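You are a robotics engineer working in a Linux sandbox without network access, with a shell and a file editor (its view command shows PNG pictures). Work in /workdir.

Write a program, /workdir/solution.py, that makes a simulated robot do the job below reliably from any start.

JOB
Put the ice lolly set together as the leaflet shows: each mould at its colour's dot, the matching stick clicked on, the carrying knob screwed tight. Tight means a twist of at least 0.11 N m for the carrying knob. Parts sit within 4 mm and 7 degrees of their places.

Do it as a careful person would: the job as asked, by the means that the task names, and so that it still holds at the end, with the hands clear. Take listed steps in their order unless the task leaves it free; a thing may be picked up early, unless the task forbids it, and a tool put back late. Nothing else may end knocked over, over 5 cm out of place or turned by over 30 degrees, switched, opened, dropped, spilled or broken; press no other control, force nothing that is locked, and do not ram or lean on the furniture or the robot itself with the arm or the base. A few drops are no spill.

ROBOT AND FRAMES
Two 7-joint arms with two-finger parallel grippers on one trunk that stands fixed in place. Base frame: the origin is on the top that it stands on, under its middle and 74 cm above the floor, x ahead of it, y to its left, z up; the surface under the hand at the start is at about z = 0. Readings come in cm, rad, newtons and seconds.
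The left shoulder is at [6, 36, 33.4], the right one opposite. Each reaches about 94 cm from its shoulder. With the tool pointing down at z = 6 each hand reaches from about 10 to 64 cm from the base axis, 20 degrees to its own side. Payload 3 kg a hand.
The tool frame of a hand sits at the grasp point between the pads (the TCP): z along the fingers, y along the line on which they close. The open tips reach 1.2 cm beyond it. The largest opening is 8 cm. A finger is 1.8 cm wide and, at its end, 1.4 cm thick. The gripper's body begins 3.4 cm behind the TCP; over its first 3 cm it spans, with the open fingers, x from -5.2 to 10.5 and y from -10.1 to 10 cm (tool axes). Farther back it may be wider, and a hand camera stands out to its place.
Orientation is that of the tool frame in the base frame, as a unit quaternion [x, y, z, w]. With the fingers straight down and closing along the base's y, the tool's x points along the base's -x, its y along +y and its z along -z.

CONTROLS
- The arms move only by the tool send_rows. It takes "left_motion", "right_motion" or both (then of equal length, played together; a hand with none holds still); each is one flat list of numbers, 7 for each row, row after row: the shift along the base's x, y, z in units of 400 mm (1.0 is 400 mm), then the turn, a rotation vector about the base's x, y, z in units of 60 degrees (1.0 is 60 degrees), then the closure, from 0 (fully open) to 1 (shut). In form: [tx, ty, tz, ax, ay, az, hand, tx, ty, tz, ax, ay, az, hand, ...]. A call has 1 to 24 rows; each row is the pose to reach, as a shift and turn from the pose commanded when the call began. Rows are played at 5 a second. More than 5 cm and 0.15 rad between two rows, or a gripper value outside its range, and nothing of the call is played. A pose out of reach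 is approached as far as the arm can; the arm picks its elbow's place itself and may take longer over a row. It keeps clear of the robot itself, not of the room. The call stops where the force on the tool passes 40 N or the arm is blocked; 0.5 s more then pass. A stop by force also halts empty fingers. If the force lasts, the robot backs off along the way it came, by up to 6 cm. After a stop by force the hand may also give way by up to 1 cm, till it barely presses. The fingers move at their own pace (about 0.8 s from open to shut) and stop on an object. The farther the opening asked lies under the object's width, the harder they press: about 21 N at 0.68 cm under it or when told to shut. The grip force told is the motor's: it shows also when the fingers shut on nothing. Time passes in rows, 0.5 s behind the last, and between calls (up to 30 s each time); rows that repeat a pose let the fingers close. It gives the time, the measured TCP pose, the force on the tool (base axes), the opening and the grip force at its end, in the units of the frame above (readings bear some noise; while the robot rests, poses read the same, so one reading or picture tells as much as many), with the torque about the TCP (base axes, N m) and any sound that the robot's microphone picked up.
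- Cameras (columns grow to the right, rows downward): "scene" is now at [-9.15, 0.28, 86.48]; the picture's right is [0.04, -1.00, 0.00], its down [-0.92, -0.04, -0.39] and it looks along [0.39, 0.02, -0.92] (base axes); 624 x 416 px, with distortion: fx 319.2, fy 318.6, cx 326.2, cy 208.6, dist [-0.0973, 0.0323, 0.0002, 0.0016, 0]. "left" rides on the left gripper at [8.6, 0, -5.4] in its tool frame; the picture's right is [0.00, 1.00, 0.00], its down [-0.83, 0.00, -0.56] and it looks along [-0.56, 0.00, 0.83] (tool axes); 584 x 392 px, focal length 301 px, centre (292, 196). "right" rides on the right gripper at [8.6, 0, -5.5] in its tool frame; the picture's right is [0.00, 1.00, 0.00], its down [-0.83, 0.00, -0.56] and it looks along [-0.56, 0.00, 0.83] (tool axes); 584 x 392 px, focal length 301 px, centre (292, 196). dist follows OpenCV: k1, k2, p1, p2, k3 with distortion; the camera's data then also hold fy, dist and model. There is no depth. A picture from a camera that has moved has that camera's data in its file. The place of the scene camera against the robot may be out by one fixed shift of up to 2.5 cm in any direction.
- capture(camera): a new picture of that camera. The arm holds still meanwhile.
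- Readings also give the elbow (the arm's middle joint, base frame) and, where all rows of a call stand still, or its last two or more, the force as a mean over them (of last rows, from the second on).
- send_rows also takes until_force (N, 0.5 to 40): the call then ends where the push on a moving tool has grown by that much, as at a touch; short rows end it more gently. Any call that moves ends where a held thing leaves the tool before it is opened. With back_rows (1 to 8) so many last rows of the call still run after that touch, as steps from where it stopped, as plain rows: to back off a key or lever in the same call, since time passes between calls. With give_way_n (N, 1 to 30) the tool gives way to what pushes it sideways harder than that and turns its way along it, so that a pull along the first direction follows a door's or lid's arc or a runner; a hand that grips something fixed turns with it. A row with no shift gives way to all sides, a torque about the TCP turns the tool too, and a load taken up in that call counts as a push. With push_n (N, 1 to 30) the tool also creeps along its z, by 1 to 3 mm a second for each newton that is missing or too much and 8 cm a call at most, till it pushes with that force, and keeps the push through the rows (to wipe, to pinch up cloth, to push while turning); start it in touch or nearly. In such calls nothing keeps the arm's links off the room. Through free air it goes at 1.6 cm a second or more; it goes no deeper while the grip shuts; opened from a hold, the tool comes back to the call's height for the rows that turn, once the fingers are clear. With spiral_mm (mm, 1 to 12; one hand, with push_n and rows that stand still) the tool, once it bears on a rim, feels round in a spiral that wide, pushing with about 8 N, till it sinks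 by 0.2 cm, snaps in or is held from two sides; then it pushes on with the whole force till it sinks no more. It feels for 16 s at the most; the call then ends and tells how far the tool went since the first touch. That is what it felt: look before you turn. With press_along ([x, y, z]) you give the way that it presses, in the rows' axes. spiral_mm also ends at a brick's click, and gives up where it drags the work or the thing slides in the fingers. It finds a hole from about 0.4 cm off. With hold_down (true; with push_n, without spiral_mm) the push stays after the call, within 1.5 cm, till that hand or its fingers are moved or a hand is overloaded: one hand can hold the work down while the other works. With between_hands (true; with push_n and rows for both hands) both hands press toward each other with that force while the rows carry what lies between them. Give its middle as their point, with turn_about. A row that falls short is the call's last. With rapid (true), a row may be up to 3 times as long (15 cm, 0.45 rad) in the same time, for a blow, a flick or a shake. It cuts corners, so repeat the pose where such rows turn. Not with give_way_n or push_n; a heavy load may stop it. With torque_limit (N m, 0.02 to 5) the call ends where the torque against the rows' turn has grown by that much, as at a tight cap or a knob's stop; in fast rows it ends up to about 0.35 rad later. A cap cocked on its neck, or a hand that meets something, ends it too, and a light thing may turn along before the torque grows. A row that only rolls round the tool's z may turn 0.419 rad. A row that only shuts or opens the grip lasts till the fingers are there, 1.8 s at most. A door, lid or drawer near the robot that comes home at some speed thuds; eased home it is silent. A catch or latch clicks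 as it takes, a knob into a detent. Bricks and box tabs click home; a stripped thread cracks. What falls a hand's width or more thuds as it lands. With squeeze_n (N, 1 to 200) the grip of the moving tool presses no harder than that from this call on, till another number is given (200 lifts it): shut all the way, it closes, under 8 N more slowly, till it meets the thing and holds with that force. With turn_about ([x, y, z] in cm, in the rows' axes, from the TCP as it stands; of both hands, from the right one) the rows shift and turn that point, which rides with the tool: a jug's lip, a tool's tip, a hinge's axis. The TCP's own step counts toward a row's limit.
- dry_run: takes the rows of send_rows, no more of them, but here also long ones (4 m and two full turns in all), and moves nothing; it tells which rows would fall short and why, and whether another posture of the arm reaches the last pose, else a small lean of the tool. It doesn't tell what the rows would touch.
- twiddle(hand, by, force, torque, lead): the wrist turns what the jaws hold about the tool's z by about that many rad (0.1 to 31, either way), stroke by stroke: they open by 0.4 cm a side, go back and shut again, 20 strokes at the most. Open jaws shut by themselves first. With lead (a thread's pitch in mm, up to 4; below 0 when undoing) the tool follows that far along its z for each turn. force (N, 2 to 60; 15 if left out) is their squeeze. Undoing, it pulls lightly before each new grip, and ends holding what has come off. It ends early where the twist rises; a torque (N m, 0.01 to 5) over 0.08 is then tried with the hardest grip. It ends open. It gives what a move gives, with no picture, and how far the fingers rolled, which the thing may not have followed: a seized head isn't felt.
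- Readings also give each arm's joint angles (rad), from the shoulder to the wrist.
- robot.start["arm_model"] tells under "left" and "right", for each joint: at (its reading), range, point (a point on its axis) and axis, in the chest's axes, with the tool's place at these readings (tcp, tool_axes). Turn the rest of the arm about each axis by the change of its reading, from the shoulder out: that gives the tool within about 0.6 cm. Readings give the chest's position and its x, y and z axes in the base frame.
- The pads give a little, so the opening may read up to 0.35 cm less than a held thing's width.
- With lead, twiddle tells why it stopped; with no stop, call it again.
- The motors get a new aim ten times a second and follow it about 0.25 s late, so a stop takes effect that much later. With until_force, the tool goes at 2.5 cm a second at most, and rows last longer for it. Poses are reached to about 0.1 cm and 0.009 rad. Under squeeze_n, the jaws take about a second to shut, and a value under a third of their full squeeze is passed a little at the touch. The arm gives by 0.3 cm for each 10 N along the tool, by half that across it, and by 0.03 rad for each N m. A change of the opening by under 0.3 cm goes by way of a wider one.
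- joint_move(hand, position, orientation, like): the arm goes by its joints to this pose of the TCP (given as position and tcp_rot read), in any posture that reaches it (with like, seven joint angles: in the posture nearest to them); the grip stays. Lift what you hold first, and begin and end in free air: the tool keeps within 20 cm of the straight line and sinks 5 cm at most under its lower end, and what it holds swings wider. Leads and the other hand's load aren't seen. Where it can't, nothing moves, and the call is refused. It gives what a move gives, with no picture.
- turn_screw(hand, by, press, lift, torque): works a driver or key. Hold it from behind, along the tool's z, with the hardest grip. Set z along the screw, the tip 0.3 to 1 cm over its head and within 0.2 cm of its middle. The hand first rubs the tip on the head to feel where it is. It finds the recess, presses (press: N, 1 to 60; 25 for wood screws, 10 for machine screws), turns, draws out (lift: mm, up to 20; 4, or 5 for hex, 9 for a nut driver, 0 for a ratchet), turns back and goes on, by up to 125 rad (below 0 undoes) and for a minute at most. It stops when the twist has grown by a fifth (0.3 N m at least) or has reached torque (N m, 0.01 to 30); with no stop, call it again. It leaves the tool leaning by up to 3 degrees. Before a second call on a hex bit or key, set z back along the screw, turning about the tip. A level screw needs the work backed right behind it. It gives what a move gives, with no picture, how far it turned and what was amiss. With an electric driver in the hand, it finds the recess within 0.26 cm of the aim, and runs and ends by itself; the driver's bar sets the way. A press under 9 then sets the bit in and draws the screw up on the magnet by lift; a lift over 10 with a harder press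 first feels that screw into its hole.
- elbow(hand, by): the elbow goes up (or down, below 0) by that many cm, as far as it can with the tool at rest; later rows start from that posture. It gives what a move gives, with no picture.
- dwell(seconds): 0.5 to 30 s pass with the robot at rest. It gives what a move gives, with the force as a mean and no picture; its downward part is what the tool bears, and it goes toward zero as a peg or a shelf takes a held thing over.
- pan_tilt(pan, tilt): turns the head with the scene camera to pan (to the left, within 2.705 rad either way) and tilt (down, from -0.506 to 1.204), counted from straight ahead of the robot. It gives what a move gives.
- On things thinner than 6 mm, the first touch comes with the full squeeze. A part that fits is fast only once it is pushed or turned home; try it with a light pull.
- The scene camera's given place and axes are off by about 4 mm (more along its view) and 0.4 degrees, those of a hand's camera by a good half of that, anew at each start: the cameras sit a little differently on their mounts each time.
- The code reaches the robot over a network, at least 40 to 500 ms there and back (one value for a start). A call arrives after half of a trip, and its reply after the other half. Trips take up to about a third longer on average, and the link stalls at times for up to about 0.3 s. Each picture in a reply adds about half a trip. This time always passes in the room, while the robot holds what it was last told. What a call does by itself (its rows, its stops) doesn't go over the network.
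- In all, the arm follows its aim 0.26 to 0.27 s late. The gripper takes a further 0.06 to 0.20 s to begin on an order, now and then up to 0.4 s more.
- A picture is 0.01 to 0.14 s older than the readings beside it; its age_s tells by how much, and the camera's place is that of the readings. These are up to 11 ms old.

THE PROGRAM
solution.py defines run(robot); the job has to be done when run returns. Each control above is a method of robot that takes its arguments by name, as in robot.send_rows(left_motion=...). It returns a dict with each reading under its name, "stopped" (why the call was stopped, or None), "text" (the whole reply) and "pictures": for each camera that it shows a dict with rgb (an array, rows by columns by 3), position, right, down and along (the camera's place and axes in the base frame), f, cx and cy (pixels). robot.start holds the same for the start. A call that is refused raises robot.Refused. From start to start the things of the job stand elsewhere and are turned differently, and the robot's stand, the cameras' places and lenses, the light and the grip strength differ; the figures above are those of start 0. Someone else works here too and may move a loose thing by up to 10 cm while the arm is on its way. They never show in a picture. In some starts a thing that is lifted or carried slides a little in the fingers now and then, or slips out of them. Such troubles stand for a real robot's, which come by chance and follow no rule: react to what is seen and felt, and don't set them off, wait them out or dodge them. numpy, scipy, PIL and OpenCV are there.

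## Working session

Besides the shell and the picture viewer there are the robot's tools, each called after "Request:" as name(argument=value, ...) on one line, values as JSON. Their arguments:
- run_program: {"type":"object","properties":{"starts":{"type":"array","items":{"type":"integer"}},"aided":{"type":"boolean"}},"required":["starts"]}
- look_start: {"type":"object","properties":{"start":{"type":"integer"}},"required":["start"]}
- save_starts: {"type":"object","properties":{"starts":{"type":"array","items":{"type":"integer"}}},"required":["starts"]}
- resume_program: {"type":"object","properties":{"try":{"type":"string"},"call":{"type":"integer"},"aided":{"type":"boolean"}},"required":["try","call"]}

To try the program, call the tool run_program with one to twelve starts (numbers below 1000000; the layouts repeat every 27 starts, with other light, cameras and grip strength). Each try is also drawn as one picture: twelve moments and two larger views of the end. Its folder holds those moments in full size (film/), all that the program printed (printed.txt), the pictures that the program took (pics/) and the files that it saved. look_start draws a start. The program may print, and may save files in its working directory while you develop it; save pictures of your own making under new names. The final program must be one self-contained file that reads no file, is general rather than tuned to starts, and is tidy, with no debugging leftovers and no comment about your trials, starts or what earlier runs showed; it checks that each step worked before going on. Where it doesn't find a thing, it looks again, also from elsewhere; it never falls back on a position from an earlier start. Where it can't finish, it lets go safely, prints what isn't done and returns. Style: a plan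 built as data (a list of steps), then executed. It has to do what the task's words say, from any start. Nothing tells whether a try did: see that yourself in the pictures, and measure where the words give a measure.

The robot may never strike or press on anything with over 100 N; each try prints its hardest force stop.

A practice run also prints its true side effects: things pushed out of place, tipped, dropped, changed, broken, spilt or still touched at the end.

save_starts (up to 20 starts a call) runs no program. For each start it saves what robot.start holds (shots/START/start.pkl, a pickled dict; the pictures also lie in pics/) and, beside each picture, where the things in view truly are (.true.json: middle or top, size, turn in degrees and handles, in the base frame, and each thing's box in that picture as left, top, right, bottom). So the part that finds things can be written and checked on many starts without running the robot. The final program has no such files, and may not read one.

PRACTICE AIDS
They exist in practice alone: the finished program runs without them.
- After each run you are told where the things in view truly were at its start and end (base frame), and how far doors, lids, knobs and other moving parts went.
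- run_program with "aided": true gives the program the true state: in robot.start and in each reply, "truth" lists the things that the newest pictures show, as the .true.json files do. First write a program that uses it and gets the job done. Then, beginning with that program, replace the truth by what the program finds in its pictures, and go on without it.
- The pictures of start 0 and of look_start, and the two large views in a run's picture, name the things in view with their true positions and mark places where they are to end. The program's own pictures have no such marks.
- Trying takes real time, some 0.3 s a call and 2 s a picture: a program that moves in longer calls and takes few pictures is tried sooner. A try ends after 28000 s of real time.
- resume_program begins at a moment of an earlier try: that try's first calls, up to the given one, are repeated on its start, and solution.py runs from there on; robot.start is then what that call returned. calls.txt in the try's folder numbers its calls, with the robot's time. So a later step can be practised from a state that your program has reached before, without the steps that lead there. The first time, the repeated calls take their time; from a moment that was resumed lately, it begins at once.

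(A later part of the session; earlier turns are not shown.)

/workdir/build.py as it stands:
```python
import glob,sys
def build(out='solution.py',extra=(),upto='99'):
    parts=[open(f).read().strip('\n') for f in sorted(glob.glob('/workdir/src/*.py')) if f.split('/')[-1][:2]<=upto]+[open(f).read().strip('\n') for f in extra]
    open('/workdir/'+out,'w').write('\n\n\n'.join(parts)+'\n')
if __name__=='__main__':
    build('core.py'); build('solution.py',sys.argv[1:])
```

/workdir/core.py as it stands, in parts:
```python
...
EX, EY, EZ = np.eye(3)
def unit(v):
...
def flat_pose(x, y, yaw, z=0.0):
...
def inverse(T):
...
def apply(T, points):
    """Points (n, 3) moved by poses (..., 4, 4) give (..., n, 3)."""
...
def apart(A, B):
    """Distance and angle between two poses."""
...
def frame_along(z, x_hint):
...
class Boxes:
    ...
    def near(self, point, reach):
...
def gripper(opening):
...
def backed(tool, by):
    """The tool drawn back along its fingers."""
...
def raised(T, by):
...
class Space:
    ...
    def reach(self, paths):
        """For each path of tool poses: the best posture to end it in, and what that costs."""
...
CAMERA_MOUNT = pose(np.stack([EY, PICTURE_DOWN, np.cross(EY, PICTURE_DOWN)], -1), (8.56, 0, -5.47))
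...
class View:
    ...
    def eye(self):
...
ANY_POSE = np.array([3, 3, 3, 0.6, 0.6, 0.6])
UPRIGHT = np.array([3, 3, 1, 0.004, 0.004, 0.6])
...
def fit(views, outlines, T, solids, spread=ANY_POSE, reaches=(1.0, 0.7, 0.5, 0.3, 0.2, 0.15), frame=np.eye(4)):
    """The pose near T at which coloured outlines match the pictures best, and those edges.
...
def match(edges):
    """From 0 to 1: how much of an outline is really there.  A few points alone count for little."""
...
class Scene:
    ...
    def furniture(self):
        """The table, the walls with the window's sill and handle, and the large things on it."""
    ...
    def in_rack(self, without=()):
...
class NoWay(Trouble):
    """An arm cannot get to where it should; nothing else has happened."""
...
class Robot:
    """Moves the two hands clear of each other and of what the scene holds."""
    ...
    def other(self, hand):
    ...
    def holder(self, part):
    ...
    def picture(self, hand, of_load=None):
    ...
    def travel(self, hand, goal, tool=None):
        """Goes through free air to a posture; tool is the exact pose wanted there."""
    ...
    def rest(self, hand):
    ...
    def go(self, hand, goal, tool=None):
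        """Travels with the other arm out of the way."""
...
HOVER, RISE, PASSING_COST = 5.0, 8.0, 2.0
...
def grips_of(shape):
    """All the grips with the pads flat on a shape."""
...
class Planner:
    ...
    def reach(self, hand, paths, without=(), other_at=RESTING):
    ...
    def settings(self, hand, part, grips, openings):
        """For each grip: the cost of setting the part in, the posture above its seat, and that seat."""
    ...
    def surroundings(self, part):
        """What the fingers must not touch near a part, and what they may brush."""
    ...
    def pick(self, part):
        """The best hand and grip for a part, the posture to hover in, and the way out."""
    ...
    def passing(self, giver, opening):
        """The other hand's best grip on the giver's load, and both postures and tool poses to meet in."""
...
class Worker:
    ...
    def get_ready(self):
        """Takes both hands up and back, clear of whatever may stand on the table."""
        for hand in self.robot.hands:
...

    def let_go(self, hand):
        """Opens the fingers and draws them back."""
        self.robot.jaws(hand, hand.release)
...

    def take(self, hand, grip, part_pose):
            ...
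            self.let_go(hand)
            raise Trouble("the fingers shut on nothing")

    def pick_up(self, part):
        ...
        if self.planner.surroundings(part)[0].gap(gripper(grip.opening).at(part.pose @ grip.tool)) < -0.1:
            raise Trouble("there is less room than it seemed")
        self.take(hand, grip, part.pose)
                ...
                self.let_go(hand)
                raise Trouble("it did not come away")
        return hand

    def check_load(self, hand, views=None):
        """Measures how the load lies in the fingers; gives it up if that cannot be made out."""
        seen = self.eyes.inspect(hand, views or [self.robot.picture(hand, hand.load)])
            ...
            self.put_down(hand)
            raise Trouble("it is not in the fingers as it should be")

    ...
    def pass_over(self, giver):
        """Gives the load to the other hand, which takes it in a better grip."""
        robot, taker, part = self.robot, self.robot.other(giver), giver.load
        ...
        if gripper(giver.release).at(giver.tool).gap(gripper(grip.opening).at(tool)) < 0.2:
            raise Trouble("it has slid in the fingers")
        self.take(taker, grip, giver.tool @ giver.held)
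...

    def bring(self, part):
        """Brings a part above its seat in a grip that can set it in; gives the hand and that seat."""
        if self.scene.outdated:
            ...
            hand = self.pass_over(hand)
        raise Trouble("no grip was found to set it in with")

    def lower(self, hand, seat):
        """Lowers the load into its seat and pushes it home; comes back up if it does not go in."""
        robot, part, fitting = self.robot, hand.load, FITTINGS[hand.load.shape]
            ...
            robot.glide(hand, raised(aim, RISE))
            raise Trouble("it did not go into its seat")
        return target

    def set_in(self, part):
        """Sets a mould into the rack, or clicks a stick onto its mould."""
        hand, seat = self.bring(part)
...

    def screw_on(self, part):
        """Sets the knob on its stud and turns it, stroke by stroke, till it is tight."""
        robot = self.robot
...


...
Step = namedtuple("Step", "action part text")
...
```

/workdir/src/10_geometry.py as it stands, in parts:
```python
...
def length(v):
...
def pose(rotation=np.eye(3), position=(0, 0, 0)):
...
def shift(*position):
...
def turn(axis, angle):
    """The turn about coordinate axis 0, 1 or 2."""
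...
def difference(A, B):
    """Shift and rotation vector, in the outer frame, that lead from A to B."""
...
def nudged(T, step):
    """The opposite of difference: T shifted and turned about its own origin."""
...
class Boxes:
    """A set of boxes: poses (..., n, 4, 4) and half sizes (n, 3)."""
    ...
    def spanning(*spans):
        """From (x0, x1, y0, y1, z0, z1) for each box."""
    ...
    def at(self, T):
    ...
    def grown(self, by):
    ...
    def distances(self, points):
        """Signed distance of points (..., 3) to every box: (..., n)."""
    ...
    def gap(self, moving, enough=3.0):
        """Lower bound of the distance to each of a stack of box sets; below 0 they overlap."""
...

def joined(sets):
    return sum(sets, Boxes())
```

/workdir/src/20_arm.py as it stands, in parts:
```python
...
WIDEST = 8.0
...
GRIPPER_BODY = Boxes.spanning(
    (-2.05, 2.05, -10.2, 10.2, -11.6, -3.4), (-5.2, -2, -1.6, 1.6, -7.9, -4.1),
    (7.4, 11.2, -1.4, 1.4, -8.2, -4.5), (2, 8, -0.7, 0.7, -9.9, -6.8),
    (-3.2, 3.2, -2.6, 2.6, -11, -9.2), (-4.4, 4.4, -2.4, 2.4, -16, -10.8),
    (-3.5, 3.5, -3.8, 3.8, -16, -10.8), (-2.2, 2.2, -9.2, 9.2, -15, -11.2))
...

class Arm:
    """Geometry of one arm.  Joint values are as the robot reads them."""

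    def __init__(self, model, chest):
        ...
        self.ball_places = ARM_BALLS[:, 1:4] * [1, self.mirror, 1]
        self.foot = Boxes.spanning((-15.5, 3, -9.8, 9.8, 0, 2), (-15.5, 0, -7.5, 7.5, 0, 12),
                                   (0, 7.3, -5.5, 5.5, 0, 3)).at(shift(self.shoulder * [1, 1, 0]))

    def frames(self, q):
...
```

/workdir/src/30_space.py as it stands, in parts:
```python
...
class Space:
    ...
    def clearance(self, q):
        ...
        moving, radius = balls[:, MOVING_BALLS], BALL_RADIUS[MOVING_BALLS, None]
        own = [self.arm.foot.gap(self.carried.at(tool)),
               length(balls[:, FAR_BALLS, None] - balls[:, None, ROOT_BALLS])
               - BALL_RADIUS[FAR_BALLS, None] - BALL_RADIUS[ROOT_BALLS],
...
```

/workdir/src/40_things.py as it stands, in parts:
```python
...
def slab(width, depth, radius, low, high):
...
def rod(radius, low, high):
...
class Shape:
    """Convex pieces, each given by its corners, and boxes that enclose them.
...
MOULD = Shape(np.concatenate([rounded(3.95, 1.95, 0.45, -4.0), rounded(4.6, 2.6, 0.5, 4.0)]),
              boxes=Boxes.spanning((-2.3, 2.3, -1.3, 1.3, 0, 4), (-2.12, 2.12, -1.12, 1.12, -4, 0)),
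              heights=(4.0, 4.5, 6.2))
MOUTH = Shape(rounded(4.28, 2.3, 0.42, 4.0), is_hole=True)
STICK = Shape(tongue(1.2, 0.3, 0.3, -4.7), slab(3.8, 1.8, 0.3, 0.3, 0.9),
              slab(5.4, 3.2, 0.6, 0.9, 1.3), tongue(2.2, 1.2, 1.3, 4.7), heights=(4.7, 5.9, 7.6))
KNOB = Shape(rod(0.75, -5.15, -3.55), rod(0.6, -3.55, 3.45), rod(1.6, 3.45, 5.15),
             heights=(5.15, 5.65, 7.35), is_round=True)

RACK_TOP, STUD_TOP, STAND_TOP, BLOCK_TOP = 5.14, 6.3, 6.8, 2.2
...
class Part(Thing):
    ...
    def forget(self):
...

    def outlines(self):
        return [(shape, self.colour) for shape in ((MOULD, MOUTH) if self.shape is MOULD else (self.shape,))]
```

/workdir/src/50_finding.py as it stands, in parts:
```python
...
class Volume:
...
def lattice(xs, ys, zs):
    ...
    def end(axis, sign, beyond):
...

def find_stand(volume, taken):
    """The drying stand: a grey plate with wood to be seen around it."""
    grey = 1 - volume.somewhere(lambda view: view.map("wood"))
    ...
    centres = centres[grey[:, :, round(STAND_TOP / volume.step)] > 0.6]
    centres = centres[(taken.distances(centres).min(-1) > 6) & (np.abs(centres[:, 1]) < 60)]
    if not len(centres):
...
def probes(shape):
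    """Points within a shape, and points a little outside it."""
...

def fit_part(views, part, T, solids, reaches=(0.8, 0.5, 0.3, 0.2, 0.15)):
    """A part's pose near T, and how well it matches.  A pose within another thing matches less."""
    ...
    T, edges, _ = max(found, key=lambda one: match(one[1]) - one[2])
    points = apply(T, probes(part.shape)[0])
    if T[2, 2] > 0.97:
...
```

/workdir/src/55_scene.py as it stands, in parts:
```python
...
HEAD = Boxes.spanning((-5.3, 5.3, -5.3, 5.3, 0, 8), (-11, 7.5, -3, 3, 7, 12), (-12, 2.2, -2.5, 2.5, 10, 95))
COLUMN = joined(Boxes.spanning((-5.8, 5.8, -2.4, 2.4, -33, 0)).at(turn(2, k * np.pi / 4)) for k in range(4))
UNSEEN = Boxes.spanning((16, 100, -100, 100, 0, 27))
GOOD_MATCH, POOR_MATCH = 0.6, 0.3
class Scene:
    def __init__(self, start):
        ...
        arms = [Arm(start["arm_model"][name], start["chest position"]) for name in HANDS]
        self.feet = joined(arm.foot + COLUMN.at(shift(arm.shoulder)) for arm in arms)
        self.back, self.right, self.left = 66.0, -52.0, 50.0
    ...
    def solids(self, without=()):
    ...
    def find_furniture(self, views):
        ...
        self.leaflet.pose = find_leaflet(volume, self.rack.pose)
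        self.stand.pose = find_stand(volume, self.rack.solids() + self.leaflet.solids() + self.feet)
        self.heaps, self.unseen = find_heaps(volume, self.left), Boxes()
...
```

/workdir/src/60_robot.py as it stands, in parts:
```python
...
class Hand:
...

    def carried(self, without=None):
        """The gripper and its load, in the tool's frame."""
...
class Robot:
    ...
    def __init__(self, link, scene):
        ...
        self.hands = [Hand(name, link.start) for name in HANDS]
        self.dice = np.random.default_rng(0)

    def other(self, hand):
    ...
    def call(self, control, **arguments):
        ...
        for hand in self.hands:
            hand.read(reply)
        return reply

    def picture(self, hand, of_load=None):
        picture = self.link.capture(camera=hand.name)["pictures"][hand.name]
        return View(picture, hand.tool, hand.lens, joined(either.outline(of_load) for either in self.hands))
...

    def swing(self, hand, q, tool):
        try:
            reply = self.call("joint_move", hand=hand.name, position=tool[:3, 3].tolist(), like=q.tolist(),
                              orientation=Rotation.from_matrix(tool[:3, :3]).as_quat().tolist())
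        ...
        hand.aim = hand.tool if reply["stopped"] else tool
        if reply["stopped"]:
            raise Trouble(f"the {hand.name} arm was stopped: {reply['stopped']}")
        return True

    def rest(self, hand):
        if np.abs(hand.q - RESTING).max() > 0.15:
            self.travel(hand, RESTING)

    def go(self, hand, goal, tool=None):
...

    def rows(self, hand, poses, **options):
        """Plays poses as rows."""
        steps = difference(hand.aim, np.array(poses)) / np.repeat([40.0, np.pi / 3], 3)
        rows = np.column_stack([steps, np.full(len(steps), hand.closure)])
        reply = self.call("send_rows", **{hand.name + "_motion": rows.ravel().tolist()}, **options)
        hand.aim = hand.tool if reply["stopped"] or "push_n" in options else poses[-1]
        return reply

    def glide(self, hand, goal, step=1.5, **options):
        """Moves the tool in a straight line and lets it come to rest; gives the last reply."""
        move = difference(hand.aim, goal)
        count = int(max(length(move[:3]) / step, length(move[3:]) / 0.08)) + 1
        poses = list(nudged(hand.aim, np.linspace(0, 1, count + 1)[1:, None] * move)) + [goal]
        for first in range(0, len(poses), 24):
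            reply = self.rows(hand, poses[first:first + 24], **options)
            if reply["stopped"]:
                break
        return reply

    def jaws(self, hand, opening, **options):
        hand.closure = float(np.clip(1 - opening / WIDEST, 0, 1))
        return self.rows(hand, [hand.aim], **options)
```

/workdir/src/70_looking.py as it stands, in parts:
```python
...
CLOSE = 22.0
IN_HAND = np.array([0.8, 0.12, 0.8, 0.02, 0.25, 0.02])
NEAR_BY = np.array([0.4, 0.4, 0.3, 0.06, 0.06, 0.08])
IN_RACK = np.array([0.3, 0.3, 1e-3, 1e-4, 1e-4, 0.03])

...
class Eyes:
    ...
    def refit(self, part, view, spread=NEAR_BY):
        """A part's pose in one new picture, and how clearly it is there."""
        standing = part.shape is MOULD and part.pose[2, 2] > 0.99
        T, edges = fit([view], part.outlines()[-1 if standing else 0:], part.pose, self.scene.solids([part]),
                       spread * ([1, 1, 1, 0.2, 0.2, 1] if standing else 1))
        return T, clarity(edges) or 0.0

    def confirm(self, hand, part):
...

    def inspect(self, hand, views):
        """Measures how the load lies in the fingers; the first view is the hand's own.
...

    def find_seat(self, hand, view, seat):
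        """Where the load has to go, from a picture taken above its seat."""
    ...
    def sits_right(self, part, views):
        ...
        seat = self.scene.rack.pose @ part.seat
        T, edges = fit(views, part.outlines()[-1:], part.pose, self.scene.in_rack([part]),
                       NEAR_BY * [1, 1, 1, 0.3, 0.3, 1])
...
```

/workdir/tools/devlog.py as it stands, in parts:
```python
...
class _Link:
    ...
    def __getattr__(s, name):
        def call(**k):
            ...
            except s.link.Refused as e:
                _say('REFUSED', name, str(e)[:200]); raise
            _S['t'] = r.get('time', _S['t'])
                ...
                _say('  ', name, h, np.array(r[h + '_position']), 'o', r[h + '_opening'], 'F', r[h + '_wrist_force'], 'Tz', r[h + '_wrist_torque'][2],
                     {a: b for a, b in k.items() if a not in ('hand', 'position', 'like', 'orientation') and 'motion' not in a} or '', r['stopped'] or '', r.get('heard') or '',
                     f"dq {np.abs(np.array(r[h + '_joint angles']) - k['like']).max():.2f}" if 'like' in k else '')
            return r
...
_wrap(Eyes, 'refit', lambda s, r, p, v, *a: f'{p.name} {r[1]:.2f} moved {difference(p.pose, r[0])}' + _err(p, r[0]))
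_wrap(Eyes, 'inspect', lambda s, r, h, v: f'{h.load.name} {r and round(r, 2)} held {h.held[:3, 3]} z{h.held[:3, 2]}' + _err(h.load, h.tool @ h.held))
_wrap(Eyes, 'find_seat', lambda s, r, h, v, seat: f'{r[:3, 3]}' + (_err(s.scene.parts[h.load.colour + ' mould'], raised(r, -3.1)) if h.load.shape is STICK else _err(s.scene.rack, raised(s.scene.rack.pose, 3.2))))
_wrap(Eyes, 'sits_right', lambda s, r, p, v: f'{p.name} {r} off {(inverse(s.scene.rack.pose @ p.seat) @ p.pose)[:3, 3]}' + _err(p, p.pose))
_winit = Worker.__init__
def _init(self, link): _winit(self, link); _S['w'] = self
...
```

```bash
cd /workdir; python - <<'EOF'
import re
def sub(f,a,b,n=1):
    s=open(f).read(); assert s.count(a)>=1,(f,a); open(f,'w').write(s.replace(a,b) if n==0 else s.replace(a,b,n))
# geometry
sub('src/10_geometry.py','''def joined(sets):
    return sum(sets, Boxes())''','''def joined(sets):
    return sum(sets, Boxes())


def column(radius, low, high, count=4):
    """Boxes that together make an upright prism with twice that many sides."""
    half = radius * np.tan(np.pi / 2 / count)
    side = Boxes.spanning((-radius, radius, -half, half, low, high))
    return joined(side.at(turn(2, k * np.pi / count)) for k in range(count))''')
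sub('src/55_scene.py','''COLUMN = joined(Boxes.spanning((-5.8, 5.8, -2.4, 2.4, -33, 0)).at(turn(2, k * np.pi / 4)) for k in range(4))
''','')
sub('src/55_scene.py','arm.foot + COLUMN.at(shift(arm.shoulder))','arm.foot + column(5.8, -33, 0).at(shift(arm.shoulder))')
sub('src/55_scene.py','self.stand.pose = find_stand(volume, self.rack.solids() + self.leaflet.solids() + self.feet)',
 '''self.stand.pose = find_stand(volume, self.rack.solids() + self.leaflet.solids() + self.feet,
                                     (8, self.right + 6), (self.back - 6, self.left - 6))''')
sub('src/50_finding.py','''def find_stand(volume, taken):
    """The drying stand: a grey plate with wood to be seen around it."""''','''def find_stand(volume, taken, low, high):
    """The drying stand: a grey plate with wood to be seen around it, its middle between low and high."""''')
sub('src/50_finding.py','''centres = centres[(taken.distances(centres).min(-1) > 6) & (np.abs(centres[:, 1]) < 60)]''',
'''centres = centres[(taken.distances(centres).min(-1) > 6) & ((centres[:, :2] > low) & (centres[:, :2] < high)).all(1)]''')
# arm
sub('src/20_arm.py','''class Arm:
    """Geometry of one arm.  Joint values are as the robot reads them."""
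''','''FOOT = Boxes.spanning((-15.5, 3, -9.8, 9.8, 0, 2), (-15.5, 0, -7.5, 7.5, 0, 12), (0, 7.3, -5.5, 5.5, 0, 3))
FARTHEST_BACK = -0.95


class Arm:
    """Geometry of one arm.  Joint values are as the robot reads them.

    The robot does not let the gripper's body into the guarded space around either arm's foot.
    """
''')
sub('src/20_arm.py','''        self.foot = Boxes.spanning((-15.5, 3, -9.8, 9.8, 0, 2), (-15.5, 0, -7.5, 7.5, 0, 12),
                                   (0, 7.3, -5.5, 5.5, 0, 3)).at(shift(self.shoulder * [1, 1, 0]))
''','''        self.low[1] = FARTHEST_BACK
        self.foot = FOOT.at(shift(self.shoulder * [1, 1, 0]))
        self.guarded = joined((FOOT.grown(2.0) + column(10, 0, 15.3, 6)).at(shift(self.shoulder * [1, side, 0]))
                              for side in (1, -1))
''')
sub('src/30_space.py','''        own = [self.arm.foot.gap(self.carried.at(tool)),
''','''        own = [self.arm.foot.gap(self.carried.at(tool)), self.arm.guarded.gap(GRIPPER_BODY.at(tool), 1.0),
''')
# robot
sub('src/60_robot.py','''        if reply["stopped"]:
            raise Trouble(f"the {hand.name} arm was stopped: {reply['stopped']}")
        return True
''','''        if reply["stopped"]:
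            self.scene.outdated = True
            raise Trouble(f"the {hand.name} arm was stopped on its way")
        if np.abs(hand.q - q).max() > 0.4:
            hand.barred.append(q)
            return False
        return True
''')
sub('src/60_robot.py','''    def swing(self, hand, q, tool):
''','''    def swing(self, hand, q, tool):
        """Goes straight to a posture; tells whether the robot took it."""
''')
s=open('src/60_robot.py').read()
s=s[:s.index('    def rows(self')]+'''    def rows(self, hand, poses, **options):
        """Plays poses as rows; tells whether they ran to their end."""
        steps = difference(hand.aim, np.array(poses))
        rows = np.column_stack([steps / np.repeat([40.0, np.pi / 3], 3), np.full(len(steps), hand.closure)])
        reply = self.call("send_rows", **{hand.name + "_motion": rows.ravel().tolist()}, **options)
        fell_short = any("out of reach" in key for key in reply) and length(hand.lag(poses[-1])) > 0.3
        if fell_short or "push_n" in options or "measured" in (reply["stopped"] or ""):
            hand.aim = hand.tool
        elif reply["stopped"]:
            share = -hand.lag(hand.aim) @ steps[-1, :3] / (steps[-1, :3] @ steps[-1, :3] + 1e-9)
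            hand.aim = nudged(hand.aim, share * steps[-1])
        else:
            hand.aim = poses[-1]
        return not (reply["stopped"] or fell_short)

    def glide(self, hand, goal, step=1.5, **options):
        """Moves the tool in a straight line and lets it come to rest; tells whether it got there."""
        move = difference(hand.aim, goal)
        count = int(max(length(move[:3]) / step, length(move[3:]) / 0.08)) + 1
        poses = list(nudged(hand.aim, np.linspace(0, 1, count + 1)[1:, None] * move)) + [goal]
        return all(self.rows(hand, poses[first:first + 24], **options) for first in range(0, len(poses), 24))

    def jaws(self, hand, opening, **options):
        hand.closure = float(np.clip(1 - opening / WIDEST, 0, 1))
        self.rows(hand, [hand.aim], **options)
'''
s=s.replace('''    def carried(self, without=None):''','''    def lag(self, goal):
        """The shift that is missing from the tool to a pose."""
        return (goal - self.tool)[:3, 3]

    def carried(self, without=None):''')
s=s.replace('''        self.dice = np.random.default_rng(0)
''','''        self.dice, self.sounds = np.random.default_rng(0), []
''')
s=s.replace('''            hand.read(reply)
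        return reply
''','''            hand.read(reply)
        if reply.get("heard"):
            self.sounds.append(str(reply["heard"]))
        return reply
''')
open('src/60_robot.py','w').write(s)
EOF
grep -rh "heard" runs/00[3-9]*/printed.txt | cut -c1-300 | head; grep -rh "snap" runs/00*/*.txt | cut -c1-200 | head -5
```

```text
   >> None {'time': 61.5, "right joints allow a turn about the tool's z of": [4.538, -1.222], 'heard': 'snap'}
   >> None {'time': 61.5, "right joints allow a turn about the tool's z of": [4.538, -1.222], 'heard': 'snap'}
```

```bash
cd /workdir; python - <<'EOF'
def sub(f,a,b,n=1):
    s=open(f).read(); assert s.count(a)>=1,(f,a); open(f,'w').write(s.replace(a,b) if n==0 else s.replace(a,b,n))
f='src/40_things.py'
sub(f,'slab(5.4, 3.2, 0.6, 0.9, 1.3)','slab(5.4, 3.2, 0.8, 0.9, 1.3)')
sub(f,'''rod(1.6, 3.45, 5.15),
             heights=(5.15, 5.65, 7.35), is_round=True)
''','''rod(1.57, 3.45, 5.15),
             heights=(5.15, 5.65, 7.35), is_round=True)
TOPS = {MOULD: MOUTH, STICK: STICK, KNOB: Shape(KNOB.pieces[-1])}
''')
sub(f,'''    def outlines(self):
''','''    def top(self):
        """The outline that shows best while it stands in a holder."""
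        return [(TOPS[self.shape], self.colour)]

    def outlines(self):
''')
f='src/50_finding.py'
s=open(f).read()
a=s.index('def fit_part('); b=s.index('    points = apply(T, probes(part.shape)[0])')
s=s[:a]+'''def stood_up(shape, T):
    """The nearest pose in which a shape stands upright, on the table or in a holder."""
    height = min(shape.heights, key=lambda height: abs(height - T[2, 3]))
    return flat_pose(T[0, 3], T[1, 3], np.arctan2(T[1, 0], T[0, 0]), height)


def stands(shape, T):
    distance, angle = apart(T, stood_up(shape, T))
    return distance < 0.25 and angle < 0.02


def fit_part(views, part, T, solids, reaches=(0.8, 0.5, 0.3, 0.2, 0.15)):
    """A part's pose near T, and how well it matches.  A pose within another thing matches less."""
    solids, found = solids.near(T[:3, 3], 40), []
    if T[2, 2] > 0.9995:
        found.append(fit(views, part.outlines()[-1:], T, solids, UPRIGHT, reaches) + (0.0,))
        T, reaches = found[0][0], reaches[1:]
    found.append(fit(views, part.outlines(), T, solids, ANY_POSE, reaches) + (0.03 * len(found),))
    T, edges, _ = max(found, key=lambda one: match(one[1]) - one[2])
'''+s[b:]
open(f,'w').write(s)
f='src/70_looking.py'
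sub(f,'''IN_HAND = np.array([0.8, 0.12, 0.8, 0.02, 0.25, 0.02])
NEAR_BY = np.array([0.4, 0.4, 0.3, 0.06, 0.06, 0.08])
''','''SLID = np.array([0.4, 0.08, 0.3, 0.012, 0.012, 0.012])
PIVOTED = np.array([0.8, 0.12, 0.8, 0.02, 0.25, 0.02])
NEAR_BY = np.array([0.4, 0.4, 0.3, 0.06, 0.06, 0.08])
STANDING = np.array([0.4, 0.4, 0.03, 0.003, 0.003, 0.08])
''')
sub(f,'''        standing = part.shape is MOULD and part.pose[2, 2] > 0.99
        T, edges = fit([view], part.outlines()[-1 if standing else 0:], part.pose, self.scene.solids([part]),
                       spread * ([1, 1, 1, 0.2, 0.2, 1] if standing else 1))
        return T, clarity(edges) or 0.0
''','''        solids = self.scene.solids([part])
        if stands(part.shape, part.pose):
            T, edges = fit([view], part.top(), stood_up(part.shape, part.pose), solids, np.minimum(spread, STANDING))
        else:
            T, edges = fit([view], part.outlines(), part.pose, solids, spread)
        return T, clarity(edges) or 0.0
''')
s=open(f).read()
a=s.index('    def inspect('); b=s.index('    def find_seat(')
s=s[:a]+'''    def inspect(self, hand, views, may_pivot=True):
        """Measures how the load lies in the fingers; the first view is the hand's own.

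        Gives how clearly it is there, or None if too little of it would be in view.
        """
        tool, solids = views[0].given @ inverse(CAMERA_MOUNT), self.scene.furniture()

        def attempt(guess, spread, doubt):
            T, edges = fit(views, hand.load.outlines(), tool @ guess @ hand.held, solids, spread, frame=tool)
            return match(edges) - doubt, inverse(tool) @ T, clarity(edges)

        best = attempt(np.eye(4), SLID, 0)
        guesses = [(0, 0, 0)] + list(itertools.product((0, -0.3, 0.3, -0.6, 0.6), (-0.5, 0.5), (0, 1)))
        for pitch, x, z in guesses if may_pivot and best[2] is not None else []:
            found = attempt(turn(1, pitch) @ shift(x, 0, z), PIVOTED, 0.04 + 0.1 * abs(pitch))
            best = max(best, found, key=lambda one: one[0])
            if (best[2] or 0) > 0.75:
                break
        if (best[2] or 0) > (0.45 if may_pivot else 0.65):
            hand.held = best[1]
        return best[2]

'''+s[b:]
s=s.replace('T, edges = fit(views, part.outlines()[-1:], part.pose, self.scene.in_rack([part]),','T, edges = fit(views, part.top(), part.pose, self.scene.in_rack([part]),')
open(f,'w').write(s)
EOF
cat > src/80_handling.py <<'EOF'
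# ----------------------------------------------------------------------------
# Handling the parts.
# ----------------------------------------------------------------------------

TOUCH = 3.0

# How far above its seat a part meets the rim if it is off, how far above it comes to rest,
# with how many newtons it is pushed there, and by how much it may be off and still go in.
Fitting = namedtuple("Fitting", "entry rest push play")
FITTINGS = {MOULD: Fitting(4.6, 0.0, 5, 0.35), STICK: Fitting(0.6, 0.0, 14, 0.3), KNOB: Fitting(1.3, 0.87, 5, 0.25)}
FEELERS = np.array([(0, 0), (1, 0), (-1, 0), (0, 1), (0, -1), (1, 1), (-1, -1), (1, -1), (-1, 1)])

KNOB_GRIP, KNOB_OPENING = 4.4, 4.4
TIGHT = 0.18


class Worker:
    def __init__(self, link):
        self.scene = Scene(link.start)
        self.robot = Robot(link, self.scene)
        self.eyes, self.planner = Eyes(self.robot), Planner(self.robot)

    def get_ready(self):
        """Takes both hands up and back, clear of whatever may stand on the table."""
        for hand in self.robot.hands:
            up = raised(hand.aim, max(0, 36 - hand.aim[2, 3]))
            self.robot.glide(hand, up, step=4)
            if up[0, 3] > 52:
                self.robot.glide(hand, shift(52 - up[0, 3], 0, 2) @ up, step=4)
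            self.robot.rest(hand)

    def let_go(self, hand):
        """Opens the fingers and draws them back."""
        self.robot.jaws(hand, hand.release)
        hand.load = None
        self.robot.glide(hand, backed(hand.aim, HOVER))

    def take(self, hand, part, grip, part_pose):
        """Goes in from hovering and shuts the fingers on a part; backs out if that fails."""
        robot, tool = self.robot, part_pose @ grip.tool
        hand.release = grip.opening
        robot.glide(hand, backed(tool, HOVER))
        robot.glide(hand, tool, step=0.8, until_force=TOUCH)
        if length(hand.lag(tool)) > 0.45:
            self.let_go(hand)
            raise Trouble("the fingers did not get all the way in")
        off = difference(np.eye(4), inverse(hand.tool) @ tool) * [1, 0, 1, 0, 1, 0]
        robot.jaws(hand, 0)
        if grip.width > 0.6 and hand.opening < 0.08:
            self.let_go(hand)
            raise Trouble("the fingers shut on nothing")
        hand.load, hand.held = part, nudged(np.eye(4), off) @ inverse(grips_of(part.shape).tool[grip.number])

    def pick_up(self, part):
        robot = self.robot
        self.eyes.locate(part)
        hand, grip, posture, way_out = self.planner.pick(part)
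        part.failed_grips.append(part.pose @ grip.tool)
        robot.jaws(hand, grip.opening)
        robot.go(hand, posture, backed(part.pose @ grip.tool, HOVER))
        self.eyes.confirm(hand, part)
        if self.planner.surroundings(part)[0].gap(gripper(grip.opening).at(part.pose @ grip.tool)) < -0.1:
            raise Trouble("there is less room than it seemed")
        self.take(hand, part, grip, part.pose)
        start = hand.aim
        part.forget()
        for by in way_out:
            if not robot.glide(hand, shift(by) @ start, step=0.8, until_force=10):
                self.scene.outdated = True
                self.let_go(hand)
                raise Trouble("it did not come away")
        return hand

    def hold_over_table(self, hand):
        """Takes a hand, with its fingers down, above a bare spot of the table."""
        spots = lattice(np.arange(20, 50, 3), np.arange(-48, 49, 3), [3])
        room = (self.scene.solids() + self.scene.feet)[1:].distances(spots).min(-1)
        spots = spots[np.argsort(0.02 * length(spots - hand.tool[:3, 3]) + 0.1 * spots[:, 1].clip(10) - room.clip(0, 13))[:8]]
        tools = (shift(spots)[:, None] @ turn(1, np.pi) @ turn(2, np.arange(8) * np.pi / 4)).reshape(-1, 4, 4)
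        q, cost = self.planner.reach(hand, np.stack([tools, raised(tools, 12)], 1))
        best = (cost + 0.02 * np.arange(len(cost))).argmin()
        if cost[best] == np.inf:
            raise NoWay("there is no bare spot within reach")
        self.robot.go(hand, q[best], raised(tools[best], 12))

    def check_load(self, hand, views=None):
        """Measures how the load lies in the fingers; gives it up if that cannot be made out."""
        seen = self.eyes.inspect(hand, views or [self.robot.picture(hand, hand.load)])
        if seen is not None and seen < 0.45:
            self.put_down(hand)
            raise Trouble("it is not in the fingers as it should be")

    def put_down(self, hand):
        """Lays whatever the fingers hold on the table."""
        self.scene.outdated = True
        if hand.opening > 0.08:
            self.hold_over_table(hand)
            self.robot.glide(hand, raised(hand.aim, 1.6 - hand.aim[2, 3]), step=0.6, until_force=TOUCH - 1)
        hand.release = min(hand.opening + 2.5, WIDEST)
        self.let_go(hand)

    def pass_over(self, giver):
        """Gives the load to the other hand, which takes it in a better grip."""
        robot, taker, part = self.robot, self.robot.other(giver), giver.load
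        grip, giver_posture, giver_tool, taker_posture, taker_tool = self.planner.passing(giver, giver.release)
        robot.jaws(taker, grip.opening)
        robot.go(giver, giver_posture, giver_tool)
        robot.travel(taker, taker_posture, taker_tool)
        self.check_load(giver, [robot.picture(hand, part) for hand in (giver, taker)])
        tool = giver.tool @ giver.held @ grip.tool
        if gripper(giver.release).at(giver.tool).gap(gripper(grip.opening).at(tool)) < 0.2:
            raise Trouble("it has slid in the fingers")
        self.take(taker, part, grip, giver.tool @ giver.held)
        self.let_go(giver)
        return taker

    def bring(self, part):
        """Brings a part above its seat in a grip that can set it in; gives the hand and that seat."""
        if self.scene.outdated:
            self.eyes.survey(OVERVIEW)
        hand = self.robot.holder(part)
        if hand:
            self.hold_over_table(hand)
        else:
            hand = self.pick_up(part)
        for _ in range(4):
            self.check_load(hand)
            (cost,), (posture,), (seat,) = self.planner.settings(hand, part, inverse(hand.held)[None], [hand.release])
            if cost < 2.5 * PASSING_COST:
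                self.robot.go(hand, posture, raised(self.scene.rack.pose @ seat @ inverse(hand.held), RISE))
                return hand, seat
            hand = self.pass_over(hand)
        raise Trouble("no grip was found to set it in with")

    def lower(self, hand, seat):
        """Lowers the load into its seat and pushes it home; comes back up if it does not go in."""
        robot = self.robot
        view = robot.picture(hand, hand.load)
        self.eyes.inspect(hand, [view], may_pivot=False)
        target = self.eyes.find_seat(hand, view, seat)
        goal = target @ inverse(hand.held)
        if self.scene.in_rack().gap(gripper(hand.release).at(goal)) < 0.1:
            raise Trouble("it has slid in the fingers")
        robot.glide(hand, raised(goal, RISE))
        if not (self.find_way_in(hand, goal) and self.push_home(hand, goal)):
            robot.glide(hand, raised(hand.aim, goal[2, 3] + RISE - hand.aim[2, 3]))
            raise Trouble("it did not go into its seat")
        return target

    def find_way_in(self, hand, goal):
        """Feels for the opening, hop by hop around where it was seen; tells whether the load is in it."""
        robot, fitting = self.robot, FITTINGS[hand.load.shape]
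        across = unit(goal[:3, 1] * [1, 1, 0])
        for offset in fitting.play * FEELERS @ [np.cross(across, EZ), across]:
            above = shift(offset + (fitting.entry + 0.5) * EZ) @ goal
            if not robot.glide(hand, above, step=0.5, until_force=TOUCH):
                return False
            below = shift(hand.lag(above) * [1, 1, 0] - 1.1 * EZ) @ above
            robot.glide(hand, below, step=0.15, until_force=TOUCH - 0.5)
            if -hand.lag(goal)[2] < fitting.entry - 0.25:
                return True
        return False

    def push_home(self, hand, goal):
        """Pushes the load down; tells whether it has got to its seat, and a stick has clicked."""
        robot, fitting = self.robot, FITTINGS[hand.load.shape]
        robot.glide(hand, raised(hand.aim, goal[2, 3] - 0.8 - hand.aim[2, 3]), step=0.3, until_force=fitting.push)
        if hand.load.shape is STICK:
            return any("snap" in sound for sound in robot.sounds)
        return abs(hand.lag(goal)[2] + fitting.rest) < 0.45

    def set_in(self, part):
        """Sets a mould into the rack, or clicks a stick onto its mould."""
        hand, seat = self.bring(part)
        self.robot.sounds.clear()
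        target = self.lower(hand, seat)
        self.let_go(hand)
        part.pose, part.match, part.is_set = target, 1.0, True
        if not self.eyes.sits_right(part, [self.robot.picture(hand)]):
            part.is_set = False
            raise self.eyes.lose_track(part)

    def screw_on(self, part):
        """Sets the knob on its stud and turns it, stroke by stroke, till it is tight."""
        robot = self.robot
        hand, seat = self.bring(part)
        target = self.lower(hand, seat)
        print("knob on", hand.tool[:3, 3], hand.q)
        part.pose, part.match, part.is_set = target, 1.0, True
EOF
python - <<'EOF'
def sub(f,a,b,n=1):
    s=open(f).read(); assert s.count(a)>=1,(f,a); open(f,'w').write(s.replace(a,b) if n==0 else s.replace(a,b,n))
f='/workdir/tools/devlog.py'
sub(f,'''r['stopped'] or '', r.get('heard') or '',
                     f"dq {np.abs(np.array(r[h + '_joint angles']) - k['like']).max():.2f}" if 'like' in k else '')''',
'''(r['stopped'] or '').replace('the force on the tool changed by as much as was asked; the commanded pose now lies on the row\\'s line, as far along as the tool got', 'FORCE')[:150],
                     'HEARD ' + str(r['heard']) if r.get('heard') else '', 'SHORT' if any('out of reach' in a for a in r) else '',
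                     f"DQ like {np.array(k['like'])} got {np.array(r[h + '_joint angles'])}" if 'like' in k and np.abs(np.array(r[h + '_joint angles']) - k['like']).max() > 0.15 else '')
                _S['last'] = r''')
sub(f,"_say('REFUSED', name, str(e)[:200]); raise","_say('REFUSED', name, str(e)[:200], k.get('hand'), np.array(k.get('like', [])), 'from', [h.q for h in _S['w'].robot.hands]); raise")
sub(f,"lambda s, r, h, v: f'{h.load.name}","lambda s, r, h, v, **k: f'{h.load.name}")
sub(f,"_winit = Worker.__init__","""_rows = Robot.rows
def _rows2(self, hand, poses, **o):
    r = _rows(self, hand, poses, **o)
    if r: _LOG.setdefault('lags', []).append((_S['n'], difference(hand.tool, poses[-1]), difference(poses[0], poses[-1]), len(poses), hand.q))
    return r
Robot.rows = _rows2
_winit = Worker.__init__""")
EOF
cat > tools/x_knob.py <<'EOF'
def _screw(self, part):
    robot = self.robot
    hand, seat = self.bring(part)
    view = robot.picture(hand, hand.load)
    self.eyes.inspect(hand, [view], may_pivot=False)
    target = self.eyes.find_seat(hand, view, seat)
    goal = target @ inverse(hand.held)
    robot.glide(hand, raised(goal, RISE))
    def roll(by, step, **o):
        n = int(np.ceil(abs(by) / step))
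        return robot.rows(hand, [hand.aim @ turn(2, by * k / n) for k in range(1, n + 1)], **o)
    def state(tag):
        r = _S['last']; robot.link.capture(camera=hand.name); tr = _S['truth']
        k, rk = tr.get('carrying knob', {}), tr.get('lolly rack', {})
        print(tag, hand.tool[:3, 3], 'h', round(-hand.lag(goal)[2], 2), 'q7', round(hand.q[6], 2), 'T', r[hand.name + '_wrist_torque'], 'F', r[hand.name + '_wrist_force'][2], 'o', hand.opening,
              'K', np.array(k.get('centre', [0, 0, 0])) - np.array(rk.get('centre', [0, 0, 0])) * [1, 1, 0], k.get('yaw'), k.get('tilt'), 'R', rk.get('yaw'), (r['stopped'] or '')[:70], r.get('heard') or '')
        return r
    robot.glide(hand, raised(goal, 1.9), step=0.5, until_force=3); state('above')
    for off in (0.6, 0.45, 0.3, 0.15, -0.3, -0.45, 0):
        above = shift(off * unit(goal[:3, 1] * [1, 1, 0]) + 1.8 * EZ) @ goal
        robot.glide(hand, above, step=0.5)
        robot.glide(hand, shift(hand.lag(above) * [1, 1, 0] - 1.5 * EZ) @ above, step=0.15, until_force=2.5); state(f'off {off}')
        if off: robot.glide(hand, raised(hand.aim, 1.0))
    sign = hand.arm.mirror
    r0 = min(4.5, 1.9 - hand.q[6] * sign if sign < 0 else hand.arm.high[6] - 0.15 - hand.q[6]); print('first', r0, sign, hand.arm.low[6], hand.arm.high[6], _S['last'].get(hand.name + " joints allow a turn about the tool's z of"))
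    room = lambda: (hand.arm.high[6] - hand.q[6], hand.q[6] - hand.arm.low[6])[::int(sign)]
    if room()[0] > 0.6: roll(room()[0] - 0.25, 0.3, push_n=6, torque_limit=0.12); state('first stroke')
    robot.glide(hand, raised(hand.aim, 0.6), step=0.1, until_force=2); state('pull')
    robot.glide(hand, raised(hand.aim, -1.0), step=0.1, until_force=2.5); state('down')
    robot.jaws(hand, KNOB_OPENING); state('open')
    robot.glide(hand, shift(target[:3, 3] + (KNOB_GRIP + 0.87) * EZ) @ frame_along(-EZ, hand.tool[:3, 0]))
    def back(): 
        by = np.floor((room()[1] - 0.2) / (np.pi / 6)) * np.pi / 6
        robot.jaws(hand, KNOB_OPENING)
        if by > 0: roll(-by, 0.41)
        robot.jaws(hand, 0)
    for stroke in range(12):
        back()
        ok = roll(room()[0] - 0.25, 0.41, push_n=8, torque_limit=0.12); r = state(f'stroke {stroke}')
        if not ok or -hand.lag(shift(target[:3, 3] + KNOB_GRIP * EZ))[2] < 0.1: break
    for stroke in range(4):
        if not ok: break
        back()
        for k in range(3):
            ok = roll(min(1.7, room()[0] - 0.2), 0.08, push_n=8, torque_limit=0.08)
            if not ok: break
        r = state(f'slow {stroke}')
    print(r['text'][-700:])
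    if room()[0] < 1.6:
        robot.jaws(hand, KNOB_OPENING); roll(-np.pi / 2, 0.41); robot.jaws(hand, 0)
    for k in range(12):
        robot.rows(hand, [hand.aim @ turn(2, 0.1)] * 5); state(f'step {k}')
    part.pose, part.match, part.is_set = target, 1.0, True
    hand.release = KNOB_OPENING; self.let_go(hand)
PLAN = [Step(Worker.set_in, "orange mould", "orange"), Step(Worker.set_in, "blue mould", "blue"), Step(Worker.set_in, "orange stick", "stick"), Step(_screw, "knob", "knob")]
ATTEMPTS = 3
EOF
./py build.py tools/devlog.py tools/x_knob.py && ./py -c "import solution"
```

```text
(no output)
```

Request:
run_program(starts=[15,24,0,6], aided=true)

```text
start 15: the program ran to its end; ended at 453 s after 185 calls; force stops 0; side effects: il orange stick is still touched; picture: runs/013_start15/film.png
truly, at the start (base frame, cm): lolly rack middle [24.6, 0.4, 3.2], turned -47.0 degrees; red lolly mould middle [32.8, 30.0, 4.5], turned -100.0 degrees; orange lolly mould middle [41.6, 36.3, 4.5], turned -100.0 degrees; yellow lolly mould middle [31.4, 22.4, 4.5], turned -100.0 degrees; green lolly mould middle [43.0, 7.1, 4.0], turned 26.0 degrees; blue lolly mould middle [34.3, 37.7, 4.5], turned -100.0 degrees; purple lolly mould middle [40.2, 28.7, 4.5], turned -100.0 degrees; red lolly stick middle [41.9, -38.2, 5.9], turned -94.0 degrees; orange lolly stick middle [33.9, -37.7, 5.9], turned -94.0 degrees; yellow lolly stick middle [42.3, -30.4, 5.9], turned -94.0 degrees; green lolly stick middle [34.8, -22.1, 5.9], turned -94.0 degrees; blue lolly stick middle [48.2, -7.9, 2.9], turned 5.0 degrees; purple lolly stick middle [34.3, -29.9, 5.9], turned -94.0 degrees; carrying knob middle [25.5, 31.4, 5.7], turned 80.0 degrees; lolly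 leaflet middle [61.5, 6.9, 13.3], turned -89.0 degrees; orange t-shirt middle [61.8, -40.3, 3.6]
truly, at the end (base frame, cm): lolly rack middle [24.8, 0.3, 3.2], turned -47.0 degrees; red lolly mould middle [32.8, 30.0, 4.5], turned -100.0 degrees; orange lolly mould middle [27.2, 2.5, 10.9], turned 175.0 degrees; green lolly mould middle [43.0, 7.1, 4.0], turned 26.0 degrees; blue lolly mould middle [22.2, -2.0, 4.5], turned 134.0 degrees; red lolly stick middle [41.9, -38.2, 5.9], turned -94.0 degrees; orange lolly stick middle [27.4, 2.6, 15.9], turned -47.0 degrees; yellow lolly stick middle [42.3, -30.4, 5.9], turned -94.0 degrees; green lolly stick middle [34.8, -22.1, 5.9], turned -94.0 degrees; blue lolly stick middle [48.2, -7.9, 2.9], turned 5.0 degrees; purple lolly stick middle [34.3, -29.9, 5.9], turned -94.0 degrees; carrying knob middle [25.5, 31.4, 5.7], turned 80.0 degrees; mould block middle [32.8, 30.0, 1.1], turned -100.0 degrees; lolly leaflet middle [61.5, 6.9, 13.3], turned -89.0 degrees; drying stand middle [38.3, -30.1, 3.4], turned -94.0 degrees
truly, parts that move: second window sash turns from 0 (shut) to 80 (open) degrees: 0 at the start, 0 to 0 on the way, 0 at the end
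Trying to blue: the blue mould is not where it was.
Trying to stick: it did not go into its seat.
Trying to stick: the rack is not where it was.
Trying to stick: the rack is not where it was.
Not done: stick; knob.
calls 185 pics 55 cpu 98

start 24: the program ran to its end; ended at 397 s after 180 calls; force stops 0; side effects: none; picture: runs/013_start24/film.png
truly, at the start (base frame, cm): lolly rack middle [35.0, -5.0, 3.2], turned 25.0 degrees; red lolly mould middle [34.0, 28.7, 4.5], turned -89.0 degrees; orange lolly mould middle [31.6, 48.1, 4.0], turned -69.0 degrees; yellow lolly mould middle [34.2, 20.9, 4.5], turned -89.0 degrees; green lolly mould middle [41.7, 21.1, 4.5], turned -89.0 degrees; blue lolly mould middle [33.8, 36.5, 4.5], turned -89.0 degrees; purple lolly mould middle [41.5, 28.9, 4.5], turned -89.0 degrees; red lolly stick middle [51.2, -40.6, 2.5], turned -174.0 degrees; orange lolly stick middle [32.8, -39.8, 5.9], turned -82.0 degrees; yellow lolly stick middle [52.0, -26.4, 1.9], turned 64.0 degrees; green lolly stick middle [30.7, -24.4, 5.9], turned -82.0 degrees; blue lolly stick middle [45.5, -23.2, 1.9], turned -86.0 degrees; purple lolly stick middle [31.8, -32.1, 5.9], turned -82.0 degrees; carrying knob middle [21.7, 28.0, 5.2], turned -23.0 degrees; lolly leaflet middle [61.6, 0.4, 13.3], turned -91.0 degrees; orange t-shirt middle [61.7, -40.3, 3.5]
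truly, at the end (base frame, cm): lolly rack middle [35.0, -5.1, 3.2], turned 25.0 degrees; red lolly mould middle [34.0, 28.7, 4.5], turned -89.0 degrees; orange lolly mould middle [33.5, -1.9, 4.5], turned -155.0 degrees; yellow lolly mould middle [34.2, 20.9, 4.5], turned -89.0 degrees; green lolly mould middle [41.7, 21.1, 4.5], turned -89.0 degrees; blue lolly mould middle [36.5, -8.2, 4.5], turned 25.0 degrees; purple lolly mould middle [41.5, 28.9, 4.5], turned -89.0 degrees; red lolly stick middle [51.2, -40.6, 2.5], turned -174.0 degrees; orange lolly stick middle [32.8, -39.8, 5.9], turned -82.0 degrees; yellow lolly stick middle [52.0, -26.4, 1.9], turned 64.0 degrees; green lolly stick middle [30.7, -24.4, 5.9], turned -82.0 degrees; blue lolly stick middle [45.5, -23.2, 1.9], turned -86.0 degrees; purple lolly stick middle [31.8, -32.1, 5.9], turned -82.0 degrees; carrying knob middle [21.7, 28.0, 5.2], turned -23.0 degrees; drying stand middle [35.7, -31.6, 3.4], turned -82.0 degrees; lolly leaflet middle [61.6, 0.4, 13.3], turned -91.0 degrees
Trying to blue: the blue mould is not where it was.
Trying to blue: the blue mould is not where it was.
Trying to blue: the blue mould is not where it was.
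Not done: blue; stick; knob.
calls 180 pics 52 cpu 91

start 0: the program ran to its end; ended at 133 s after 70 calls; force stops 0; side effects: il orange is still touched; picture: runs/013_start0/film.png
truly, at the start (base frame, cm): lolly rack middle [32.5, 6.2, 3.2], turned 73.0 degrees; red lolly mould middle [33.8, 33.6, 4.5], turned -86.0 degrees; orange lolly mould middle [40.7, 41.9, 4.5], turned -86.0 degrees; yellow lolly mould middle [34.3, 25.8, 4.5], turned -86.0 degrees; green lolly mould middle [41.8, 26.4, 4.5], turned -86.0 degrees; blue lolly mould middle [35.5, 52.8, 4.0], turned 26.0 degrees; purple lolly mould middle [41.2, 34.1, 4.5], turned -86.0 degrees; red lolly stick middle [43.6, -50.2, 1.9], turned -127.0 degrees; orange lolly stick middle [19.4, -39.7, 3.0], turned 179.0 degrees; yellow lolly stick middle [38.5, -21.5, 5.9], turned -90.0 degrees; green lolly stick middle [22.7, -28.2, 3.0], turned 89.0 degrees; blue lolly stick middle [38.5, -13.7, 5.9], turned -90.0 degrees; purple lolly stick middle [15.1, -24.8, 3.0], turned 28.0 degrees; carrying knob middle [20.6, 36.4, 5.2], turned -113.0 degrees; orange t-shirt middle [61.8, -35.3, 3.6]; lolly leaflet middle [59.6, 11.9, 13.3], turned -89.0 degrees
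truly, at the end (base frame, cm): lolly rack middle [32.5, 6.2, 3.2], turned 73.0 degrees; orange lolly mould middle [29.7, 7.7, 12.6], turned -106.0 degrees; blue lolly mould middle [35.5, 52.8, 4.0], turned 26.0 degrees; red lolly stick middle [43.6, -50.2, 1.9], turned -127.0 degrees; orange lolly stick middle [19.4, -39.7, 3.0], turned 179.0 degrees; yellow lolly stick middle [38.5, -21.5, 5.9], turned -90.0 degrees; green lolly stick middle [22.7, -28.2, 3.0], turned 89.0 degrees; blue lolly stick middle [38.5, -13.7, 5.9], turned -90.0 degrees; purple lolly stick middle [15.1, -24.8, 3.0], turned 28.0 degrees; carrying knob middle [20.6, 36.4, 5.2], turned -113.0 degrees; mould block middle [33.8, 33.6, 1.1], turned -86.0 degrees; lolly leaflet middle [59.6, 11.9, 13.3], turned -89.0 degrees; drying stand middle [34.5, -21.5, 3.4], turned -90.0 degrees
Trying to orange: it did not go into its seat.
Trying to orange: there is no bare spot within reach.
Trying to orange: there is no bare spot within reach.
Not done: orange; blue; stick; knob.
calls 70 pics 15 cpu 32

start 6: the program ran to its end; ended at 190 s after 95 calls; force stops 0; side effects: il orange stick is still touched; picture: runs/013_start6/film.png
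truly, at the start (base frame, cm): lolly rack middle [28.4, -10.2, 3.2], turned 169.0 degrees; red lolly mould middle [34.5, 18.5, 4.5], turned -90.0 degrees; orange lolly mould middle [47.7, 38.5, 4.0], turned -128.0 degrees; yellow lolly mould middle [34.5, 10.7, 4.5], turned -90.0 degrees; green lolly mould middle [42.0, 10.7, 4.5], turned -90.0 degrees; blue lolly mould middle [33.9, 32.3, 4.0], turned -162.0 degrees; purple lolly mould middle [42.0, 18.5, 4.5], turned -90.0 degrees; red lolly stick middle [45.5, -41.3, 1.3], turned -86.0 degrees; orange lolly stick middle [28.0, -44.6, 5.9], turned -94.0 degrees; yellow lolly stick middle [43.1, -39.7, 2.6], turned -44.0 degrees; green lolly stick middle [29.1, -29.0, 5.9], turned -94.0 degrees; blue lolly stick middle [37.1, -29.6, 5.9], turned -94.0 degrees; purple lolly stick middle [28.6, -36.8, 5.9], turned -94.0 degrees; carrying knob middle [19.0, 23.4, 5.2], turned 56.0 degrees; lolly leaflet middle [58.5, -7.3, 13.3], turned -91.0 degrees; drying stand middle [32.5, -37.1, 3.4], turned -94.0 degrees
truly, at the end (base frame, cm): lolly rack middle [28.3, -10.2, 3.2], turned 169.0 degrees; red lolly mould middle [34.5, 18.5, 4.5], turned -90.0 degrees; orange lolly mould middle [27.6, -13.5, 4.5], turned -11.0 degrees; yellow lolly mould middle [34.5, 10.7, 4.5], turned -90.0 degrees; green lolly mould middle [42.0, 10.7, 4.5], turned -90.0 degrees; blue lolly mould middle [28.9, -6.8, 4.5], turned -11.0 degrees; red lolly stick middle [45.5, -41.3, 1.3], turned -86.0 degrees; orange lolly stick middle [28.1, -41.5, 25.4], turned -94.0 degrees; yellow lolly stick middle [43.1, -39.7, 2.6], turned -44.0 degrees; green lolly stick middle [29.1, -29.0, 5.9], turned -94.0 degrees; blue lolly stick middle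 [37.1, -29.6, 5.9], turned -94.0 degrees; purple lolly stick middle [28.6, -36.8, 5.9], turned -94.0 degrees; carrying knob middle [19.0, 23.4, 5.2], turned 56.0 degrees; drying stand middle [32.5, -37.1, 3.4], turned -94.0 degrees; orange t-shirt middle [61.8, -50.3, 3.6]
truly, parts that move: second window sash turns from 0 (shut) to 80 (open) degrees: 0 at the start, 0 to 0 on the way, 0 at the end
Trying to stick: no way for the left arm.
Trying to stick: there is no bare spot within reach.
Trying to stick: there is no bare spot within reach.
Not done: stick; knob.
calls 95 pics 22 cpu 42
```

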